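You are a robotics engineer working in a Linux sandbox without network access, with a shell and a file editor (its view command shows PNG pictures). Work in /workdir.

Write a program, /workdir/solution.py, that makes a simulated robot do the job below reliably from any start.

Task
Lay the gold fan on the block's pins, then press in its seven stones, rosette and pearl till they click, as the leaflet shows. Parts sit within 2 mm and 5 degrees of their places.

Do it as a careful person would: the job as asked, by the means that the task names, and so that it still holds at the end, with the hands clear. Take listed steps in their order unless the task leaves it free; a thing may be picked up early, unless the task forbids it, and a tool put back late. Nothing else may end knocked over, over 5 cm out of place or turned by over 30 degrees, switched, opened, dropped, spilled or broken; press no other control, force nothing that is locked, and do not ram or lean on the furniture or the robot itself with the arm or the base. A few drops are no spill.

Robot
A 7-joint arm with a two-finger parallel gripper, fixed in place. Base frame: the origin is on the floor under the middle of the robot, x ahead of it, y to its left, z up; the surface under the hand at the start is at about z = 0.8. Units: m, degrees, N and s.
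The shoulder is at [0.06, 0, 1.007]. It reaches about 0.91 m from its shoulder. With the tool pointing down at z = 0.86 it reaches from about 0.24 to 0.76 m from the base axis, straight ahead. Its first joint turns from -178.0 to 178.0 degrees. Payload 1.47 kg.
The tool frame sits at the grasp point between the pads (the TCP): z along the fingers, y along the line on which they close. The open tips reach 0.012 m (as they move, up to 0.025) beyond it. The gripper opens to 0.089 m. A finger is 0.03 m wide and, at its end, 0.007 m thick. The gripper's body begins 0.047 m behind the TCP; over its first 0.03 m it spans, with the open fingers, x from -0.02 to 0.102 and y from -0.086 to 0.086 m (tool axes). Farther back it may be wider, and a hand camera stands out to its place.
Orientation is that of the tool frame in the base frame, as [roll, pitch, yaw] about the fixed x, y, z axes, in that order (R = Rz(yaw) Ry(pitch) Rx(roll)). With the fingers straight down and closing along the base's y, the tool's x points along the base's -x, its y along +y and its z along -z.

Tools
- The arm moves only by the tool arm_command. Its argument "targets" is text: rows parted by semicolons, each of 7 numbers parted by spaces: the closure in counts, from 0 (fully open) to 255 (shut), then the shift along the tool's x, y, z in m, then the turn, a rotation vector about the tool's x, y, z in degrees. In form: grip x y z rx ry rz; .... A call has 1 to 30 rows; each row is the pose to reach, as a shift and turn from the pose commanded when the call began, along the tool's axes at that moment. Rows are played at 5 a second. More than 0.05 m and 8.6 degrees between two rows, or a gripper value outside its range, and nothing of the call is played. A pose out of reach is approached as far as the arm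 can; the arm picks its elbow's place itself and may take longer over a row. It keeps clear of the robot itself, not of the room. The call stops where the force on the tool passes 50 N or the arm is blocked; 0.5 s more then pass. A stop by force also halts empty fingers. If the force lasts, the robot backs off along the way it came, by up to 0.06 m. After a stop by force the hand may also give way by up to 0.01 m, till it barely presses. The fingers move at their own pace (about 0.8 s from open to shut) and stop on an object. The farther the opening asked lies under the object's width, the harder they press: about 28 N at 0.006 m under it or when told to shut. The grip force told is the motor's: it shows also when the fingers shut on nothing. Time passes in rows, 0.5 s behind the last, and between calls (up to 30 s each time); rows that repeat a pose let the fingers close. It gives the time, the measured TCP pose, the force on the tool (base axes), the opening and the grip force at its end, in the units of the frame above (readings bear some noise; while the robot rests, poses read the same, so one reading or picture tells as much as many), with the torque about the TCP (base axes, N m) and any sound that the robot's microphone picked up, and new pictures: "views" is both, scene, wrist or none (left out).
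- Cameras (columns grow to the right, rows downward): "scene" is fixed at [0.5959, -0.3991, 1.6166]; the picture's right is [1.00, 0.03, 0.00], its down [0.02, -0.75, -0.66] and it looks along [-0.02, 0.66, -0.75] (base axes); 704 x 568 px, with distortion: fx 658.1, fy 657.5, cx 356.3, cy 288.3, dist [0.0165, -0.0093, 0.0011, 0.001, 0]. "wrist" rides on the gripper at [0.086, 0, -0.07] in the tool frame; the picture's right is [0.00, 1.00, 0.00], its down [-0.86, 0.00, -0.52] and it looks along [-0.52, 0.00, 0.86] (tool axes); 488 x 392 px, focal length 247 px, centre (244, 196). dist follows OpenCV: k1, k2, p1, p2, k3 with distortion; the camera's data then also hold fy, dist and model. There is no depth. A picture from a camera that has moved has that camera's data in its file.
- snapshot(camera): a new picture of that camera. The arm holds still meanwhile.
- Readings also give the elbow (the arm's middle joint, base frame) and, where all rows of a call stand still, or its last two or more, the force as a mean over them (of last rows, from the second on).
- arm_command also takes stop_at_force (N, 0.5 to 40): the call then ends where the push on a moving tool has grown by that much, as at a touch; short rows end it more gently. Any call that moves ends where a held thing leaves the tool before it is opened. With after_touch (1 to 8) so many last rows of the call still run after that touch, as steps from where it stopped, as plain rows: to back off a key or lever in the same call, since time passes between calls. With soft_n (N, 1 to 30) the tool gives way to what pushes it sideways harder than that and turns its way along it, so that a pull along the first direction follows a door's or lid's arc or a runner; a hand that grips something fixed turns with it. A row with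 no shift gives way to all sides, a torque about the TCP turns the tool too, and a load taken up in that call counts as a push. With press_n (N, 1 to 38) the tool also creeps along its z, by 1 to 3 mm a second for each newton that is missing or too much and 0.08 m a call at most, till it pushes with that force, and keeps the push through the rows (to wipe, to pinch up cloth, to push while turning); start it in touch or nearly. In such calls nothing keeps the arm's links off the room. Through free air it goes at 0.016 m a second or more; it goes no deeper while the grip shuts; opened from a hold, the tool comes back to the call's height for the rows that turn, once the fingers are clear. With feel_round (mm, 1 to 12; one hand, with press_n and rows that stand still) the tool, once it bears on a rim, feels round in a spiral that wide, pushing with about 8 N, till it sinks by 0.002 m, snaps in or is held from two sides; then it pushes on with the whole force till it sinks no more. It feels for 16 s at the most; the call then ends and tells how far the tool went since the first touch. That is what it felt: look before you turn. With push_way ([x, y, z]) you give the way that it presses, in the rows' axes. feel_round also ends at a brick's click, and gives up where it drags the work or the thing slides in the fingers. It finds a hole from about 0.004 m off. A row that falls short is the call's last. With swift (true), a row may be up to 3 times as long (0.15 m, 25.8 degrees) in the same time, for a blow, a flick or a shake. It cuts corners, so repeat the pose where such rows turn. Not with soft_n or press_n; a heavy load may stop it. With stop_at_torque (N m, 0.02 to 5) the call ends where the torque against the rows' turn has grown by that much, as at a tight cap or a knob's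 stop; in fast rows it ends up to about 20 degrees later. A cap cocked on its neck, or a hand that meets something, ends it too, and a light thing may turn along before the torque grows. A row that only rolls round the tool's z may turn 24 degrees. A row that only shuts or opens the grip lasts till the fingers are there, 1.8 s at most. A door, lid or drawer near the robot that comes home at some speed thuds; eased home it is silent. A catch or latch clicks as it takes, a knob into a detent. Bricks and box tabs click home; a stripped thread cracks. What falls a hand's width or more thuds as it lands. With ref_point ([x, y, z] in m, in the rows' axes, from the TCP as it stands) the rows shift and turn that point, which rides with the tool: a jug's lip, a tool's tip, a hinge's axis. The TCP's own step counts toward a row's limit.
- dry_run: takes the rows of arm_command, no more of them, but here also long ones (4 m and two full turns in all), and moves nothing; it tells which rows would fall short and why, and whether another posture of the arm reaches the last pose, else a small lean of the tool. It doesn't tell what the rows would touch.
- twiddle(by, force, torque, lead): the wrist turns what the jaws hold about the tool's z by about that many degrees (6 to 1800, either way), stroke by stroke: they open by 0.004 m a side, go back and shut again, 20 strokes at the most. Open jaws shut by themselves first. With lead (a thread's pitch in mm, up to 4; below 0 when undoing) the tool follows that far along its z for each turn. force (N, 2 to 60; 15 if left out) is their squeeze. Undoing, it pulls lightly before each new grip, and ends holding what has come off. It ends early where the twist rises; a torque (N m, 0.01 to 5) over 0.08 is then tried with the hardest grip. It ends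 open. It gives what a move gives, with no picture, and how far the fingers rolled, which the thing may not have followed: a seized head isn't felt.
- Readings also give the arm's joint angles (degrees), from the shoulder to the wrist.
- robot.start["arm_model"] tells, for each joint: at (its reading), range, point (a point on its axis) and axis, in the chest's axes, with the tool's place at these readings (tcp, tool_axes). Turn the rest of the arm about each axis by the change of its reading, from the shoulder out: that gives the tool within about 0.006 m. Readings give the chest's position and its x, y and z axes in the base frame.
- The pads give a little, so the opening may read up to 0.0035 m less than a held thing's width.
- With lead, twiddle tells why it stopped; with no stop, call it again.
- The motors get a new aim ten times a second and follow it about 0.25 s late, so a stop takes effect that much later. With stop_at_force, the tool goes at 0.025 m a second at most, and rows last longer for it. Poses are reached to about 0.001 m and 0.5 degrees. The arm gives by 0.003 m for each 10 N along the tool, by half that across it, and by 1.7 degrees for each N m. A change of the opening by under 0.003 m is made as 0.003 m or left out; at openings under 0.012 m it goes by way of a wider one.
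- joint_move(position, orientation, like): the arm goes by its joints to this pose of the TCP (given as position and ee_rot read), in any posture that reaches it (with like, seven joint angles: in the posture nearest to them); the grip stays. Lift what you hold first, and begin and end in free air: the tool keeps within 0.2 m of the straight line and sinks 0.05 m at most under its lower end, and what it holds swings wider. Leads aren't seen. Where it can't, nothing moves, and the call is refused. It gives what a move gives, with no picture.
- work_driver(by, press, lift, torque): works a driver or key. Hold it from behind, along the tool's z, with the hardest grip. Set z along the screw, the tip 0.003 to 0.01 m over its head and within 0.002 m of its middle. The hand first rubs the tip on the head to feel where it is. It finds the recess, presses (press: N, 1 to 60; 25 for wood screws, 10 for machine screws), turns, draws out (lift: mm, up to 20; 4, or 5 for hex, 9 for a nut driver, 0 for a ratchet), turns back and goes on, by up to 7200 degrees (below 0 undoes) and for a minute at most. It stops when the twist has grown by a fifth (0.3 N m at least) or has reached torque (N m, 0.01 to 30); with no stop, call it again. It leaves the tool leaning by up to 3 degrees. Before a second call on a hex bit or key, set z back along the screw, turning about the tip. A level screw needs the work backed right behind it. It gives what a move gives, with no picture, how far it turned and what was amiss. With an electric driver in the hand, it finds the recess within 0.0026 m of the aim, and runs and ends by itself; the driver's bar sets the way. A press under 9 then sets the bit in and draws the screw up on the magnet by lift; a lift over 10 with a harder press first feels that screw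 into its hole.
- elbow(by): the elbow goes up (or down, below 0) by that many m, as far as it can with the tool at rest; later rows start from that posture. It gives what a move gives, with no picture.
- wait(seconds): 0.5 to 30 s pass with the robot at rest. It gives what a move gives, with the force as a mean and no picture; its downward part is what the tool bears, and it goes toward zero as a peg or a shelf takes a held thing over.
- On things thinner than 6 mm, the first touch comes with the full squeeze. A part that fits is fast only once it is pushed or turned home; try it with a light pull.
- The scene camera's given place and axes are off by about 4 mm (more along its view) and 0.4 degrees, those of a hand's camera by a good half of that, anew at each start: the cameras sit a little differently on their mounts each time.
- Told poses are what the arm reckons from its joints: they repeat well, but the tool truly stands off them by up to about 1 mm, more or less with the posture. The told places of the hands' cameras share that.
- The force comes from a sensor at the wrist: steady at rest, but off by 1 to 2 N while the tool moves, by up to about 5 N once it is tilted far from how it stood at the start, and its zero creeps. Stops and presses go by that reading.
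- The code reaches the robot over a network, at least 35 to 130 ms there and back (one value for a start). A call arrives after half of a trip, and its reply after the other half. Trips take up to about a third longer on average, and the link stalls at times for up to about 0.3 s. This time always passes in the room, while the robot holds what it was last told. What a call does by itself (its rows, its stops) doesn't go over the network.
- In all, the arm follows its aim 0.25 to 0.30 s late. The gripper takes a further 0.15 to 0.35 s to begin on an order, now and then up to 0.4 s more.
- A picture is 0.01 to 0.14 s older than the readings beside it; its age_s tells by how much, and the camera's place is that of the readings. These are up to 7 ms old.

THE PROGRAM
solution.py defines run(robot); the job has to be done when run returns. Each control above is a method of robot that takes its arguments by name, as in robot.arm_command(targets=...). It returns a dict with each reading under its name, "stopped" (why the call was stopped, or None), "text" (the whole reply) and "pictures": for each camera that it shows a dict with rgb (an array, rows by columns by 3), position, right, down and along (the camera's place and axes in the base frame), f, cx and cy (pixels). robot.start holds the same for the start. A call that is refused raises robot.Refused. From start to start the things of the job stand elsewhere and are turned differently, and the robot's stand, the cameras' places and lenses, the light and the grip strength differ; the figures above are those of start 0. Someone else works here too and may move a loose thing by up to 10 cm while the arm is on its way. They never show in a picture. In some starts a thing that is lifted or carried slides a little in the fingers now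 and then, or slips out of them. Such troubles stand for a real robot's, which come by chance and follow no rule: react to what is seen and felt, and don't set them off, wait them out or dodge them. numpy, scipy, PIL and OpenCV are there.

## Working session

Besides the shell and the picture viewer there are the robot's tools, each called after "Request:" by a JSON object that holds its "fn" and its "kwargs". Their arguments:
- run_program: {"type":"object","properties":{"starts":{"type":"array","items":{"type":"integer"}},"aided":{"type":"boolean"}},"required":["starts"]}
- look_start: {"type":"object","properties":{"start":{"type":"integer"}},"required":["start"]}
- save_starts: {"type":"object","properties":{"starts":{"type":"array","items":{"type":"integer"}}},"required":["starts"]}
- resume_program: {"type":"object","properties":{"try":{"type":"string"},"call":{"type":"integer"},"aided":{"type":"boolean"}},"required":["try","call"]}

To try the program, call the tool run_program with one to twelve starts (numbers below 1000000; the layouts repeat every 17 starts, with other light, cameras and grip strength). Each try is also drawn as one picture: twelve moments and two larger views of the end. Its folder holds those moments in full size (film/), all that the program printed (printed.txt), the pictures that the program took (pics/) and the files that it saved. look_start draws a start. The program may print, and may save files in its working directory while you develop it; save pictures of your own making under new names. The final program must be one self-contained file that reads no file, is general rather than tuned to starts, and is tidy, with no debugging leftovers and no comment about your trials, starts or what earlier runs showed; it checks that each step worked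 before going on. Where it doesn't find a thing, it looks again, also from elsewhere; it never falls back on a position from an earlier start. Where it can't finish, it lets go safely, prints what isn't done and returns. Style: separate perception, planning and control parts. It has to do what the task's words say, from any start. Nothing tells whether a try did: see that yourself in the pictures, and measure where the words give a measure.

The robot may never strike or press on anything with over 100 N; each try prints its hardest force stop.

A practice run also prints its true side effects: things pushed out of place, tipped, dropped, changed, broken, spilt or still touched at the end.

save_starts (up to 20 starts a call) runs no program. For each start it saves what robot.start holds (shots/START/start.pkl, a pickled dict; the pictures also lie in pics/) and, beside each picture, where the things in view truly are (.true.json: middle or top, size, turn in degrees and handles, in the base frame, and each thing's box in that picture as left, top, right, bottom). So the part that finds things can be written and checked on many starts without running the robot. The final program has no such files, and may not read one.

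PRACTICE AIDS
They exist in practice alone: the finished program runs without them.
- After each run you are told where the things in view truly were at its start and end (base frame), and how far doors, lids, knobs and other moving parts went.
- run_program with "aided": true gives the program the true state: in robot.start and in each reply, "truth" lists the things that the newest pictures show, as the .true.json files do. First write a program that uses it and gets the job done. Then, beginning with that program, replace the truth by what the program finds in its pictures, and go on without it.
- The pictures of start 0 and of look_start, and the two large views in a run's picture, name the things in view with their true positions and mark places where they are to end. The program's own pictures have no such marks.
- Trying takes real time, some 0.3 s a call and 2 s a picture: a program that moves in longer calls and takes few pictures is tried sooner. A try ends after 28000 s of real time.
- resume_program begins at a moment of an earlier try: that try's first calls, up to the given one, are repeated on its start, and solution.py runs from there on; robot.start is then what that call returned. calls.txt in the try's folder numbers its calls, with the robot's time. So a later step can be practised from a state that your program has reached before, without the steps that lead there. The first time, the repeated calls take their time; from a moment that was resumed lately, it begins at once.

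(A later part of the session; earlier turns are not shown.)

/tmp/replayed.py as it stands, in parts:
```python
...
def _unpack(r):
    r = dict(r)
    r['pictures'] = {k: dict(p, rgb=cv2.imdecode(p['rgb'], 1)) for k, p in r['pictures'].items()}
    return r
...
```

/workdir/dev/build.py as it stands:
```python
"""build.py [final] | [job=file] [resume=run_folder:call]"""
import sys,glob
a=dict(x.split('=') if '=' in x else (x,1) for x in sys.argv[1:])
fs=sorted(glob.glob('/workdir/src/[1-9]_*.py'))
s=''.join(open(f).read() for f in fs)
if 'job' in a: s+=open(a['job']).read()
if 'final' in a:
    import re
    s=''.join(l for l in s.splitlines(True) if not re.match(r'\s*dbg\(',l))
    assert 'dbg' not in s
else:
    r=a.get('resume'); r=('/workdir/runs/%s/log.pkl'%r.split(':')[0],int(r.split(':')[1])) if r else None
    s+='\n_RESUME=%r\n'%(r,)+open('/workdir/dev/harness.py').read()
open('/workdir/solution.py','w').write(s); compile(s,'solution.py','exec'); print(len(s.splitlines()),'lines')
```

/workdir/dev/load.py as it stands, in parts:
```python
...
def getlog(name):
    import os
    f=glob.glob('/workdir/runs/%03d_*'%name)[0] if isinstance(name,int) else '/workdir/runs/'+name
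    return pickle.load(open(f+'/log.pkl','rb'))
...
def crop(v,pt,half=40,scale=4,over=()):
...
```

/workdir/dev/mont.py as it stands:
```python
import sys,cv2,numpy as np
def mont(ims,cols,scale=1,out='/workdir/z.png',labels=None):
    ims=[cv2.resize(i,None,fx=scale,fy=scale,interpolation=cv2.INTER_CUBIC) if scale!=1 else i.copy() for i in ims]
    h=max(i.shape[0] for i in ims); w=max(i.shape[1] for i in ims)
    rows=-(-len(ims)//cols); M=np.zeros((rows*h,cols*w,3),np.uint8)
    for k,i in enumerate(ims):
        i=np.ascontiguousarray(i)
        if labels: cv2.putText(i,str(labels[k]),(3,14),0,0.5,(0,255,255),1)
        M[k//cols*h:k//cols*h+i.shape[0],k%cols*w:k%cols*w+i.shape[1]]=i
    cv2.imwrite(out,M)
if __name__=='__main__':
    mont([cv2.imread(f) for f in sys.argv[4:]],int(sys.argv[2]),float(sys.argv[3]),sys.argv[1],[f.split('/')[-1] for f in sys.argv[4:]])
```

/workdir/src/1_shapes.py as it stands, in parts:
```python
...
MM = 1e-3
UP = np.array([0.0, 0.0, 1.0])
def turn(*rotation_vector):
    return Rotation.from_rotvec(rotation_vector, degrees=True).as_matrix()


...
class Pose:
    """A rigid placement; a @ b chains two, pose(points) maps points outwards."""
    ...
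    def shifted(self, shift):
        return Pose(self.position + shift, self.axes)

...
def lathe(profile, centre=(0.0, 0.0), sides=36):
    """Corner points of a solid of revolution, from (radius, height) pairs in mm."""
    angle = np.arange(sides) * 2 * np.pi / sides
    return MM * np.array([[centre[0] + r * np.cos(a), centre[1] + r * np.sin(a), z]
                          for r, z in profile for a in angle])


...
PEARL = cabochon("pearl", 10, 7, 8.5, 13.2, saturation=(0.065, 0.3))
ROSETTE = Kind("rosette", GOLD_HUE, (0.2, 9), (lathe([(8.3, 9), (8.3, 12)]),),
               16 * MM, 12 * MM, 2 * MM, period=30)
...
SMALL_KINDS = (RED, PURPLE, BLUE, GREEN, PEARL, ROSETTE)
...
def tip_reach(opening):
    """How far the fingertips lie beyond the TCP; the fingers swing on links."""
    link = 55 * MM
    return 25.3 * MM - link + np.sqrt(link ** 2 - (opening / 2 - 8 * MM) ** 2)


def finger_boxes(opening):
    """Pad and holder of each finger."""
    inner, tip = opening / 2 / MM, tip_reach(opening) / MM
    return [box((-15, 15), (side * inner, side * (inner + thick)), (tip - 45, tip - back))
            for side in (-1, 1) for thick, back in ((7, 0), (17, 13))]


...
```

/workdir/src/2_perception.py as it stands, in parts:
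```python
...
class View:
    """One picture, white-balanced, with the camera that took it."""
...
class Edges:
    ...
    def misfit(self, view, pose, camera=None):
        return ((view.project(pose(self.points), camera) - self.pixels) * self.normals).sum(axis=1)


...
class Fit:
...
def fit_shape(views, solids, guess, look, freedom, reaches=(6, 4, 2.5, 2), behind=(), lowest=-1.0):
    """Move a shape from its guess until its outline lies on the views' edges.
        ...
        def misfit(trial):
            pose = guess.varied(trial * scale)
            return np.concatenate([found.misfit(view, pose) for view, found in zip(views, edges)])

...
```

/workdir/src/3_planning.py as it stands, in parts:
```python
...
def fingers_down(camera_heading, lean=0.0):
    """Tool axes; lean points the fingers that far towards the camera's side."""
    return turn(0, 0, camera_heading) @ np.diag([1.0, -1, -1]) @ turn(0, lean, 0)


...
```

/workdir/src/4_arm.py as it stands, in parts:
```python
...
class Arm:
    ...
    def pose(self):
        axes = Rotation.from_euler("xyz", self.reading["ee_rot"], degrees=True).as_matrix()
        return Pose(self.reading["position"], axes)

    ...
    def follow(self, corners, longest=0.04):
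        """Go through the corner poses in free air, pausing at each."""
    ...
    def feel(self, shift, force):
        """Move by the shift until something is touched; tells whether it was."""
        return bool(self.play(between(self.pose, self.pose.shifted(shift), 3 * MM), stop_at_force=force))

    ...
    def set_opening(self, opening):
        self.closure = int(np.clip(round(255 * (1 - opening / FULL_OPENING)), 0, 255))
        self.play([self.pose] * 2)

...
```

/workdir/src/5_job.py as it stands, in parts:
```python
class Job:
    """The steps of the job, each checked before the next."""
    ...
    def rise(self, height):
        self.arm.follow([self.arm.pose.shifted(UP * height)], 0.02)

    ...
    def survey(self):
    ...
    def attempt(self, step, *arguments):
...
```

Request:
{"fn": "run_program", "kwargs": {"starts": [24,25,32,33], "aided": true}}

```text
start 24: the program ran to its end; ended at 348 s after 211 calls; force stops 0; side effects: none; picture: runs/020_start24/film.png
truly, at the start (base frame, m): fan setting middle [0.258, 0.365, 0.807], turned -147.0 degrees; green stone middle [0.44, 0.208, 0.807], turned 78.0 degrees; blue stone middle [0.398, 0.195, 0.807], turned 101.0 degrees; purple stone middle [0.704, 0.027, 0.808], turned -46.0 degrees; red stone middle [0.62, 0.036, 0.811], turned -42.0 degrees; purple stone middle [0.393, 0.296, 0.808], turned 141.0 degrees; blue stone middle [0.528, 0.054, 0.81], turned -113.0 degrees; green stone middle [0.398, 0.254, 0.807], turned -69.0 degrees; rosette middle [0.475, 0.16, 0.809], turned -81.0 degrees; pearl middle [0.559, 0.125, 0.81], turned 177.0 degrees; pouring funnel middle [0.103, 0.6, 0.893], turned -45.0 degrees; clamp nut middle [0.17, 0.643, 0.877], turned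 -45.0 degrees; mould table middle [-0.039, 0.583, 0.907], turned -45.0 degrees
truly, at the end (base frame, m): fan setting middle [0.439, 0.353, 0.827], turned -45.0 degrees; green stone middle [0.423, 0.26, 0.807], turned -2.0 degrees; blue stone middle [0.473, 0.333, 0.832], turned 123.0 degrees; purple stone middle [0.333, 0.337, 0.808], turned 45.0 degrees; red stone middle [0.349, 0.265, 0.808], turned 5.0 degrees; purple stone middle [0.342, 0.352, 0.808], turned 147.0 degrees; blue stone middle [0.419, 0.388, 0.832], turned -72.0 degrees; green stone middle [0.333, 0.281, 0.807], turned 110.0 degrees; rosette middle [0.427, 0.312, 0.828], turned -40.0 degrees; pearl middle [0.423, 0.337, 0.841], turned -155.0 degrees; leaflet middle [0.724, 0.193, 0.933], turned -45.0 degrees; clamp nut middle [0.17, 0.643, 0.877], turned -45.0 degrees; pouring funnel middle [0.103, 0.6, 0.893], turned -45.0 degrees
truly, parts that move: left low cupboard door turns from 0 (shut) to 108 (open) degrees: 0 at the start, 0 to 0 on the way, 0 at the end; right low cupboard door turns from 0 (shut) to 108 (open) degrees: 0 at the start, 0 to 0 on the way, 0 at the end
red stone 20 31 at [380. 296. 839.] -> [0.349, 0.265, 0.808] tilt 0 z [0.8, 0.816] on block -72
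purple stone 3 18 at [360. 263. 839.] -> [0.342, 0.352, 0.808] tilt 0 z [0.8, 0.815] on block -15
purple stone 20 30 at [369. 314. 839.] -> [0.333, 0.337, 0.808] tilt 90 z [0.797, 0.82] on block -32
blue stone 11 13 at [473. 335. 839.] -> [0.473, 0.333, 0.832] tilt 0 z [0.824, 0.839] on block 41
blue stone 20 23 at [419. 388. 838.] -> [0.419, 0.388, 0.832] tilt 0 z [0.824, 0.839] on block 42
green stone 8 12 at [468. 313. 839.] -> [0.412, 0.312, 0.827] tilt 90 z [0.818, 0.835] on block 6
green stone 5 14 at [414. 318. 846.] -> [0.412, 0.312, 0.827] tilt 90 z [0.818, 0.835] on block 6
rosette 10 15 at [422. 337. 844.] -> [0.427, 0.312, 0.828] tilt 8 z [0.819, 0.837] on block 17
pearl 20 23 at [422. 337. 852.] -> [0.423, 0.337, 0.841] tilt 0 z [0.834, 0.847] on block 31

start 25: the program ran to its end; ended at 334 s after 203 calls; force stops 0; side effects: none; picture: runs/020_start25/film.png
truly, at the start (base frame, m): fan setting middle [0.314, 0.535, 0.807], turned -103.0 degrees; green stone middle [0.584, 0.115, 0.81], turned 163.0 degrees; blue stone middle [0.428, 0.3, 0.807], turned 137.0 degrees; purple stone middle [0.421, 0.351, 0.808], turned -150.0 degrees; red stone middle [0.606, 0.147, 0.811], turned -79.0 degrees; purple stone middle [0.479, 0.247, 0.811], turned 40.0 degrees; blue stone middle [0.625, 0.186, 0.807], turned -81.0 degrees; green stone middle [0.46, 0.319, 0.807], turned -53.0 degrees; rosette middle [0.535, 0.21, 0.809], turned -57.0 degrees; pearl middle [0.453, 0.151, 0.807], turned -152.0 degrees
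truly, at the end (base frame, m): fan setting middle [0.439, 0.424, 0.827], turned -45.0 degrees; purple stone middle [0.421, 0.351, 0.808], turned -150.0 degrees; red stone middle [0.428, 0.277, 0.808], turned -112.0 degrees; purple stone middle [0.4, 0.366, 0.808], turned 71.0 degrees; blue stone middle [0.464, 0.222, 0.81], turned 33.0 degrees; green stone middle [0.521, 0.298, 0.807], turned -118.0 degrees; rosette middle [0.348, 0.337, 0.806], turned -16.0 degrees; pearl middle [0.427, 0.299, 0.807], turned -123.0 degrees; leaflet middle [0.724, 0.264, 0.933], turned -45.0 degrees
truly, parts that move: right low cupboard door turns from 0 (shut) to 108 (open) degrees: 0 at the start, 0 to 0 on the way, 0 at the end; left low cupboard door turns from 0 (shut) to 108 (open) degrees: 0 at the start, 0 to 0 on the way, 0 at the end
red stone 13 29 at [384. 300. 838.] -> [0.428, 0.277, 0.808] tilt 0 z [0.8, 0.816] on block -59
purple stone 13 21 at [434. 390. 839.] -> [0.421, 0.351, 0.808] tilt 0 z [0.8, 0.815] on block -9
skip purple stone Trouble('the purple stone cannot be gripped where it lies')
blue stone 11 13 at [474. 404. 840.] -> [0.473, 0.403, 0.832] tilt 0 z [0.824, 0.839] on block 41
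blue stone 11 30 at [426. 261. 839.] -> [0.464, 0.222, 0.81] tilt 0 z [0.803, 0.818] on block -107
green stone 4 9 at [467. 383. 847.] -> [0.521, 0.298, 0.807] tilt 90 z [0.8, 0.813] on block -68
green stone 20 27 at [382. 437. 837.] -> [0.349, 0.418, 0.807] tilt 90 z [0.799, 0.814] on block -13
rosette 14 24 at [366. 351. 843.] -> [0.348, 0.337, 0.806] tilt 0 z [0.8, 0.812] on block -71
pearl 8 17 at [430. 338. 853.] -> [0.427, 0.299, 0.807] tilt 90 z [0.799, 0.815] on block -42

start 32: the program ran to its end; ended at 321 s after 195 calls; force stops 0; side effects: blue stone0 on the floor; picture: runs/020_start32/film.png
truly, at the start (base frame, m): fan setting middle [0.282, 0.428, 0.807], turned 126.0 degrees; green stone middle [0.59, 0.097, 0.807], turned 119.0 degrees; blue stone middle [0.365, 0.218, 0.807], turned 75.0 degrees; purple stone middle [0.638, 0.124, 0.808], turned -73.0 degrees; red stone middle [0.42, 0.323, 0.811], turned 58.0 degrees; purple stone middle [0.621, 0.179, 0.808], turned 2.0 degrees; blue stone middle [0.421, 0.174, 0.807], turned -34.0 degrees; green stone middle [0.509, 0.277, 0.81], turned -133.0 degrees; rosette middle [0.353, 0.338, 0.806], turned 57.0 degrees; pearl middle [0.469, 0.268, 0.81], turned 172.0 degrees; leaflet middle [0.639, 0.351, 0.933], turned -46.0 degrees
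truly, at the end (base frame, m): fan setting middle [0.367, 0.494, 0.827], turned -45.0 degrees; green stone middle [0.549, 0.164, 0.81], turned 134.0 degrees; purple stone middle [0.336, 0.499, 0.831], turned -5.0 degrees; red stone middle [0.313, 0.439, 0.808], turned -169.0 degrees; purple stone middle [0.427, 0.254, 0.811], turned 101.0 degrees; blue stone middle [0.421, 0.174, 0.807], turned -34.0 degrees; green stone middle [0.501, 0.25, 0.81], turned 53.0 degrees; rosette middle [0.352, 0.465, 0.834], turned -143.0 degrees; pearl middle [0.374, 0.473, 0.83], turned -146.0 degrees; leaflet middle [0.639, 0.351, 0.933], turned -46.0 degrees
truly, parts that move: left low cupboard door turns from 0 (shut) to 108 (open) degrees: 0 at the start, 0 to 0 on the way, 0 at the end; right low cupboard door turns from 0 (shut) to 108 (open) degrees: 0 at the start, 0 to 0 on the way, 0 at the end
red stone 15 23 at [357. 485. 838.] -> [0.313, 0.439, 0.808] tilt 180 z [0.8, 0.816] on block -24
purple stone 18 40 at [405. 282. 840.] -> [0.428, 0.254, 0.811] tilt 0 z [0.803, 0.818] on block -153
purple stone 20 26 at [367. 527. 839.] -> [0.339, 0.497, 0.831] tilt 0 z [0.823, 0.838] on block 36
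blue stone 16 31 at [322. 365. 839.] -> [0.421, 0.174, 0.807] tilt 0 z [0.8, 0.815] on block -229
skip blue stone Trouble('the blue stone cannot be gripped where it lies')
green stone 7 25 at [399. 285. 840.] -> [0.501, 0.25, 0.81] tilt 0 z [0.803, 0.817] on block -190
green stone 5 27 at [527. 200. 847.] -> [0.549, 0.164, 0.81] tilt 0 z [0.803, 0.817] on block -288
rosette 20 24 at [349. 479. 843.] -> [0.349, 0.471, 0.834] tilt 35 z [0.816, 0.852] on block 24
pearl 16 20 at [350. 479. 852.] -> [0.374, 0.473, 0.83] tilt 90 z [0.82, 0.84] on block 43

start 33: the program ran to its end; ended at 323 s after 206 calls; force stops 0; side effects: green stone1 on the floor; picture: runs/020_start33/film.png
truly, at the start (base frame, m): fan setting middle [0.232, 0.404, 0.807], turned -17.0 degrees; green stone middle [0.48, 0.181, 0.81], turned 117.0 degrees; blue stone middle [0.433, 0.12, 0.809], turned -7.0 degrees; purple stone middle [0.62, 0.012, 0.808], turned -7.0 degrees; red stone middle [0.618, 0.072, 0.808], turned -57.0 degrees; purple stone middle [0.375, 0.294, 0.808], turned 18.0 degrees; blue stone middle [0.527, 0.08, 0.81], turned 142.0 degrees; green stone middle [0.468, 0.253, 0.81], turned -137.0 degrees; rosette middle [0.427, 0.201, 0.809], turned -117.0 degrees; pearl middle [0.426, 0.264, 0.81], turned 83.0 degrees; leaflet middle [0.653, 0.264, 0.933], turned -45.0 degrees
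truly, at the end (base frame, m): fan setting middle [0.367, 0.423, 0.827], turned -45.0 degrees; green stone middle [0.48, 0.181, 0.81], turned 117.0 degrees; blue stone middle [0.404, 0.209, 0.81], turned 39.0 degrees; red stone middle [0.318, 0.378, 0.808], turned 38.0 degrees; purple stone middle [0.369, 0.372, 0.829], turned 44.0 degrees; blue stone middle [0.297, 0.316, 0.808], turned -135.0 degrees; rosette middle [0.397, 0.281, 0.809], turned -137.0 degrees; pearl middle [0.337, 0.269, 0.807], turned 165.0 degrees; leaflet middle [0.653, 0.264, 0.933], turned -45.0 degrees
truly, parts that move: left low cupboard door turns from 0 (shut) to 108 (open) degrees: 0 at the start, 0 to 0 on the way, 0 at the end; right low cupboard door turns from 0 (shut) to 108 (open) degrees: 0 at the start, 0 to 0 on the way, -0 at the end
red stone 20 28 at [353. 412. 840.] -> [0.318, 0.378, 0.808] tilt 0 z [0.8, 0.816] on block -12
purple stone 6 12 at [397. 424. 839.] -> [0.369, 0.372, 0.829] tilt 12 z [0.82, 0.838] on block 20
purple stone 20 26 at [368. 455. 840.] -> [0.338, 0.424, 0.831] tilt 0 z [0.823, 0.838] on block 34
blue stone 7 24 at [375. 238. 847.] -> [0.405, 0.207, 0.81] tilt 0 z [0.803, 0.818] on block -123
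blue stone 16 31 at [286. 327. 848.] -> [0.297, 0.316, 0.808] tilt 90 z [0.797, 0.818] on block -71
green stone 7 24 at [383. 226. 847.] -> [0.48, 0.181, 0.81] tilt 0 z [0.803, 0.817] on block -175
skip green stone Trouble('the green stone cannot be gripped where it lies')
rosette 4 15 at [392. 292. 852.] -> [0.397, 0.281, 0.809] tilt 0 z [0.803, 0.815] on block -49
pearl 18 40 at [323. 280. 852.] -> [0.337, 0.269, 0.807] tilt 0 z [0.8, 0.813] on block -76
```

```bash
cd /workdir; cat > dev/drops.py <<'EOF'
exec(open('/workdir/dev/load.py').read())
import os
KIND={k.name:k for k in SMALL_KINDS}
def getdrops(pattern):
    out=[]
    for run in sorted(glob.glob('/workdir/runs/'+pattern)):
        D,mp,ma,fp,fa=pickle.load(open(run+'/drops.pkl','rb'))
        log=getlog(os.path.basename(run)); mount=Pose(mp,ma)
        def view(n):
            op=[e['reply']['grip_width'] for e in log[:n+1] if 'grip_width' in e['reply']][-1]
            p=_unpack(log[n]['reply'])['pictures']['wrist']; v=View(p,op,mount); v.bgr=np.ascontiguousarray(p['rgb'][...,::-1]); return v
        for name,t,ns in D:
            tr=log[ns[-1]]['reply']['truth']; tr=tr if isinstance(tr,list) else tr['things']
            tr=[x for x in tr if x['name']==name]
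            if tr: t=min(tr,key=lambda x:np.linalg.norm(np.array(x['centre'])-t['centre']))
            out.append(dict(run=run[-11:],kind=KIND[name],t=t,views=[view(n) for n in ns],fan=Pose(fp,fa)))
    return out
EOF
cat > /tmp/a.py <<'EOF'
exec(open('/workdir/dev/drops.py').read())
D=getdrops('020_*'); ims=[];labs=[]
for i,d in enumerate(D):
    if d['t']['tilt']>0 or d['t']['centre'][2]>.82:
        for v in d['views']:
            ims.append(crop(v,d['t']['centre'],27 if d['kind'] is not ROSETTE else 40,3 if d['kind'] is not ROSETTE else 2)); labs.append('%d t%d y%d'%(i,d['t']['tilt'],d['t']['yaw']))
mont(ims,cols=8,labels=labs)
EOF
python3 /tmp/a.py
```

```text
(no output)
```

View /workdir/z.png

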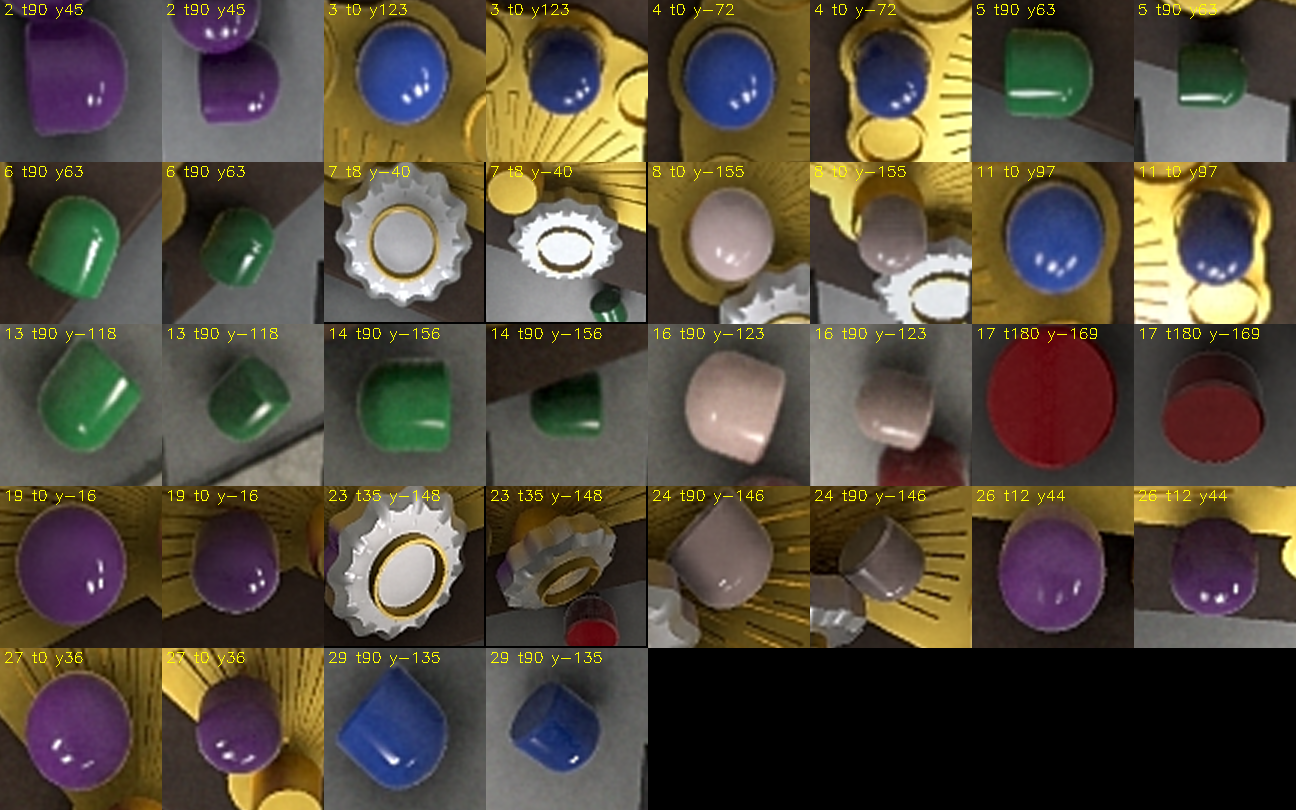

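```bash
cd /workdir; cat > /tmp/a.py <<'EOF'
exec(open('/workdir/dev/drops.py').read())
import time
def cab(radius,shoulder,height,ch):
    arc = np.linspace(0, np.pi / 2, 8)
    dome = zip(radius * np.cos(arc), shoulder + (height - shoulder) * np.sin(arc))
    return lathe([(radius - ch, 0), (radius-.1, ch), *dome])
D=[d for d in getdrops('020_*') if d['kind'] is not ROSETTE]
def score(fit,views):
    e=np.concatenate([f.misfit(v,fit.pose) for v,f in zip(views,fit.edges)])
    return np.exp(-(e/.9)**2).sum()/max(sum(f.sought for f in fit.edges),1)
for name,ch,dsh in (('old',None,0),('ch.5',.5,0),('ch.5 sh-1',.5,-1),('ch.5 sh-2',.5,-2)):
  rows=[]
  t0=time.time()
  for i,d in enumerate(D):
    k=d['kind']; c=np.array(d['t']['centre'])
    sol=k.solids if ch is None else (cab(k.radius/MM,(8.5 if k is PEARL else 10)+dsh,k.height/MM,ch),)
    res={}
    for tilt,h in [(0,0),(180,0)]+[(90,h) for h in range(0,360,30)]:
        ax=turn(0,0,h)@turn(0,tilt,0)
        f=fit_shape(d['views'],sol,Pose(c-ax@UP*k.height/2,ax),k.hue,(1.5,1.5,1.5,4 if tilt!=90 else 10,4,0),(6,4,3,2))
        s=score(f,d['views'])
        if s>res.get(tilt,(0,))[0]: res[tilt]=(s,f)
    tt=d['t']['tilt']; tt=0 if tt<45 else tt
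    other=max(v[0] for t,v in res.items() if t!=tt)
    f=res[tt][1]
    rows.append((tt,res[tt][0],other,i,k.name[:3],np.degrees(np.arccos(f.pose.axes[2,2])),(f.pose(UP*k.height/2)-c)*1000))
  print(name,round(time.time()-t0,1),'s')
  for tt in (0,90,180):
    R=[r for r in rows if r[0]==tt]
    print('  ',tt,'true %.2f'%np.mean([r[1] for r in R]),'margins',np.sort([r[1]-r[2] for r in R])[:9].round(2), 'tilts',np.round([r[5] for r in R])[:9],'dz',np.mean([r[6] for r in R],0))
EOF
python3 /tmp/a.py
```

```text
old 35.6 s
   0 true 0.76 margins [-0.11 -0.1  -0.1  -0.07 -0.05 -0.05 -0.05 -0.05 -0.03] tilts [1. 1. 2. 3. 0. 0. 4. 1. 2.] dz [-0.11  0.3  -0.55]
   90 true 0.72 margins [0.11 0.15 0.17 0.18 0.22 0.24 0.24 0.38] tilts [91. 92. 92. 91. 93. 88. 92. 90.] dz [-0.22  0.32  0.01]
   180 true 0.77 margins [-0.01] tilts [179.] dz [-0.71  1.1   1.07]
ch.5 38.7 s
   0 true 0.74 margins [-0.05 -0.04 -0.04 -0.03 -0.02 -0.01 -0.01 -0.   -0.  ] tilts [6. 1. 0. 2. 3. 3. 4. 1. 6.] dz [-0.18  0.26 -0.54]
   90 true 0.70 margins [0.1  0.11 0.15 0.19 0.2  0.21 0.21 0.37] tilts [90. 91. 92. 90. 92. 88. 91. 90.] dz [-0.29  0.26 -0.32]
   180 true 0.77 margins [0.04] tilts [178.] dz [-0.53  1.2   0.47]
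ch.5 sh-1 36.5 s
   0 true 0.77 margins [-0.07 -0.02 -0.    0.01  0.02  0.02  0.02  0.03  0.03] tilts [2. 2. 1. 2. 1. 0. 3. 1. 4.] dz [-0.17  0.26  0.01]
   90 true 0.74 margins [0.09 0.14 0.2  0.2  0.21 0.23 0.26 0.44] tilts [90. 91. 92. 89. 91. 87. 93. 91.] dz [-0.14  0.31  0.03]
   180 true 0.81 margins [0.06] tilts [179.] dz [-0.64  1.18  0.33]
ch.5 sh-2 31.6 s
   0 true 0.78 margins [-0.02 -0.01 -0.    0.02  0.02  0.02  0.02  0.03  0.03] tilts [1. 2. 1. 2. 1. 1. 2. 0. 2.] dz [-0.18  0.22  0.44]
   90 true 0.75 margins [0.12 0.17 0.2  0.23 0.24 0.26 0.28 0.45] tilts [89. 89. 91. 88. 91. 87. 94. 92.] dz [-0.12  0.28  0.18]
   180 true 0.82 margins [0.08] tilts [179.] dz [-0.69  1.18  0.12]
```

```bash
cd /workdir; cat > /tmp/a.py <<'EOF'
exec(open('/workdir/dev/drops.py').read())
def cab(radius,al,height,ch):
    arc = np.linspace(0, np.pi / 2, 8); shoulder=height-al*radius
    dome = zip(radius * np.cos(arc), shoulder + (height - shoulder) * np.sin(arc))
    return lathe([(radius - ch, 0), (radius, ch), *dome])
D=[d for d in getdrops('020_*') if d['kind'] is not ROSETTE]
def score(fit,views):
    e=np.concatenate([f.misfit(v,fit.pose) for v,f in zip(views,fit.edges)])
    return np.exp(-(e/.9)**2).sum()/max(sum(f.sought for f in fit.edges),1)
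for d in D:
    k=d['kind']; c=np.array(d['t']['centre']); tt=d['t']['tilt']; tt=0 if tt<45 else tt
    F=[]
    for h in (range(0,360,30) if tt==90 else [0]):
        ax=turn(0,0,h)@turn(0,tt,0)
        f=fit_shape(d['views'],(cab(k.radius/MM,.9,k.height/MM,.5),),Pose(c-ax@UP*k.height/2,ax),k.hue,(1.5,1.5,1.5,10 if tt==90 else 0,0,0),(6,4,3,2))
        F.append((score(f,d['views']),h,f.pose))
    d['pose']=max(F)[2]; d['tt']=tt
def ev(al,dr,dh,ch):
    S={}
    for d in D:
        k=d['kind']
        f=fit_shape(d['views'],(cab(k.radius/MM+dr,al,k.height/MM+dh,ch),),d['pose'],k.hue,(1,1,1,3 if d['tt']==90 else 0,0,0),(3,2,2))
        S.setdefault((d['tt']==90,k is PEARL),[]).append((score(f,d['views']),(f.pose(UP*k.height/2)[2]-d['t']['centre'][2])*1000))
    print(al,dr,dh,ch,' | '.join('%s %.3f %.2f'%(('L' if a else 'U')+('p' if b else 's'),*np.mean(v,0)) for (a,b),v in sorted(S.items())))
for al in (.7,.8,.9,1): ev(al,0,0,.5)
for dr in (-.3,-.15,.15): ev(.85,dr,0,.5)
for dh in (-.4,.4,.8): ev(.85,0,dh,.5)
for ch in (.2,.9,1.3): ev(.85,0,0,ch)
EOF
python3 /tmp/a.py
```

```text
0.7 0 0 0.5 Us 0.683 -0.32 | Up 0.820 0.07 | Ls 0.720 -0.27 | Lp 0.674 0.90
0.8 0 0 0.5 Us 0.716 0.03 | Up 0.821 0.32 | Ls 0.750 -0.17 | Lp 0.664 0.99
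0.9 0 0 0.5 Us 0.737 0.31 | Up 0.816 0.52 | Ls 0.763 -0.04 | Lp 0.649 1.16
1 0 0 0.5 Us 0.753 0.54 | Up 0.803 0.74 | Ls 0.754 0.04 | Lp 0.642 1.15
0.85 -0.3 0 0.5 Us 0.785 0.57 | Up 0.677 0.78 | Ls 0.791 0.09 | Lp 0.598 1.34
0.85 -0.15 0 0.5 Us 0.790 0.40 | Up 0.787 0.54 | Ls 0.790 -0.02 | Lp 0.670 1.19
0.85 0.15 0 0.5 Us 0.634 -0.11 | Up 0.786 0.25 | Ls 0.707 -0.24 | Lp 0.646 0.94
0.85 0 -0.4 0.5 Us 0.733 0.42 | Up 0.807 0.65 | Ls 0.751 0.08 | Lp 0.586 1.25
0.85 0 0.4 0.5 Us 0.715 -0.12 | Up 0.817 0.23 | Ls 0.692 -0.37 | Lp 0.702 0.98
0.85 0 0.8 0.5 Us 0.700 -0.44 | Up 0.810 -0.00 | Ls 0.598 -0.53 | Lp 0.645 0.73
0.85 0 0 0.2 Us 0.720 0.17 | Up 0.819 0.52 | Ls 0.745 -0.17 | Lp 0.662 1.09
0.85 0 0 0.9 Us 0.733 0.14 | Up 0.804 0.35 | Ls 0.778 -0.05 | Lp 0.660 1.09
0.85 0 0 1.3 Us 0.730 0.11 | Up 0.797 0.31 | Ls 0.789 0.04 | Lp 0.660 1.18
```

```bash
cd /workdir; cat > dev/job7.py <<'EOF'

def run(robot):
    job = Job(robot); arm = job.arm
    job.survey(); job.attempt(job.lay_fan); bench = job.bench
    arm.set_opening(.016)
    spot=np.r_[bench.frame((-.125,-.09,0))[:2],.8]
    for head,leans in ((bench.frame.yaw,(0,50,56,60,64,68,72)),(bench.frame.yaw+180,(0,-30,-34,-38,-42))):
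        for lean in leans:
            ax=fingers_down(head,lean)
            tool=Pose(spot-ax@(-np.sign(lean)*.015,0,tip_reach(.016)),ax)
            arm.follow([arm.pose.shifted(UP*.05),tool.shifted(UP*.06),tool.shifted(UP*.03)])
            arm.feel(-UP*.036,3)
            pts=np.vstack(finger_boxes(.016))
            print(lean,'corner above table',round((arm.pose(pts)[:,2].min()-.8)*1000,1),arm.reading['joint angles'],arm.reading['ft_torque'],str(arm.reading['stopped'])[:40])
    job.rise(.1)
EOF
python3 dev/build.py job=dev/job7.py
```

```text
1527 lines
```

Request:
{"fn": "run_program", "kwargs": {"starts": [25]}}

```text
start 25: the program ran to its end; ended at 97 s after 48 calls; force stops 0; side effects: none; picture: runs/021_start25/film.png
truly, at the start (base frame, m): fan setting middle [0.314, 0.535, 0.807], turned -103.0 degrees; green stone middle [0.584, 0.115, 0.81], turned 163.0 degrees; blue stone middle [0.428, 0.3, 0.807], turned 137.0 degrees; purple stone middle [0.421, 0.351, 0.808], turned -150.0 degrees; red stone middle [0.606, 0.147, 0.811], turned -79.0 degrees; purple stone middle [0.479, 0.247, 0.811], turned 40.0 degrees; blue stone middle [0.625, 0.186, 0.807], turned -81.0 degrees; green stone middle [0.46, 0.319, 0.807], turned -53.0 degrees; rosette middle [0.535, 0.21, 0.809], turned -57.0 degrees; pearl middle [0.453, 0.151, 0.807], turned -152.0 degrees
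truly, at the end (base frame, m): fan setting middle [0.438, 0.424, 0.827], turned -45.0 degrees; green stone middle [0.584, 0.115, 0.81], turned 163.0 degrees; blue stone middle [0.428, 0.3, 0.807], turned 137.0 degrees; purple stone middle [0.421, 0.351, 0.808], turned -150.0 degrees; red stone middle [0.606, 0.147, 0.811], turned -79.0 degrees; purple stone middle [0.479, 0.247, 0.811], turned 40.0 degrees; blue stone middle [0.625, 0.186, 0.807], turned -81.0 degrees; green stone middle [0.46, 0.319, 0.807], turned -53.0 degrees; rosette middle [0.535, 0.21, 0.809], turned -57.0 degrees; pearl middle [0.453, 0.151, 0.807], turned -152.0 degrees; clamp nut middle [0.17, 0.714, 0.877], turned -45.0 degrees; pouring funnel middle [0.107, 0.686, 0.893], turned -44.0 degrees; left low cupboard door middle [0.24, 0.31, 0.441], turned to 0.0 degrees (shut 0.0, open 108.0)
truly, parts that move: left low cupboard door turns from 0 (shut) to 108 (open) degrees: 0 at the start, 0 to 0 on the way, 0 at the end
0 corner above table 0.3 [47.1, 14.4, 17.4, 125.0, -6.5, 41.4, 114.3] [0.02, 0.0, 0.0] stopped in row 13: the force on the tool
50 corner above table 0.4 [71.5, 37.0, 13.9, 96.6, -43.8, 88.3, 148.6] [-0.01, 0.19, -0.16] stopped in row 13: the force on the tool
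56 corner above table 0.2 [75.1, 41.3, 12.4, 92.1, -45.7, 94.1, 149.7] [-0.04, 0.23, -0.23] stopped in row 13: the force on the tool
60 corner above table 0.2 [77.6, 44.5, 10.9, 88.9, -46.8, 97.9, 149.6] [0.01, 0.2, -0.22] stopped in row 13: the force on the tool
64 corner above table 0.4 [79.8, 47.3, 9.5, 86.0, -47.5, 101.1, 149.8] [0.03, 0.24, -0.24] stopped in row 13: the force on the tool
68 corner above table 4.2 [82.0, 50.5, 7.8, 81.8, -48.1, 104.5, 149.6] [0.03, 0.17, -0.23] None
Traceback (most recent call last):
  File "solution.py", line 1524, in run
    try: _run(_REC)
         ~~~~^^^^^^
  File "solution.py", line 1470, in run
    arm.follow([arm.pose.shifted(UP*.05),tool.shifted(UP*.06),tool.shifted(UP*.03)])
    ~~~~~~~~~~^^^^^^^^^^^^^^^^^^^^^^^^^^^^^^^^^^^^^^^^^^^^^^^^^^^^^^^^^^^^^^^^^^^^^^
  File "solution.py", line 1092, in follow
    raise Trouble("the arm was stopped: " + self.reading["stopped"])
<run_path>.Trouble: the arm was stopped: stopped in row 8: the arm was blocked; the commanded pose is now the measured one
```

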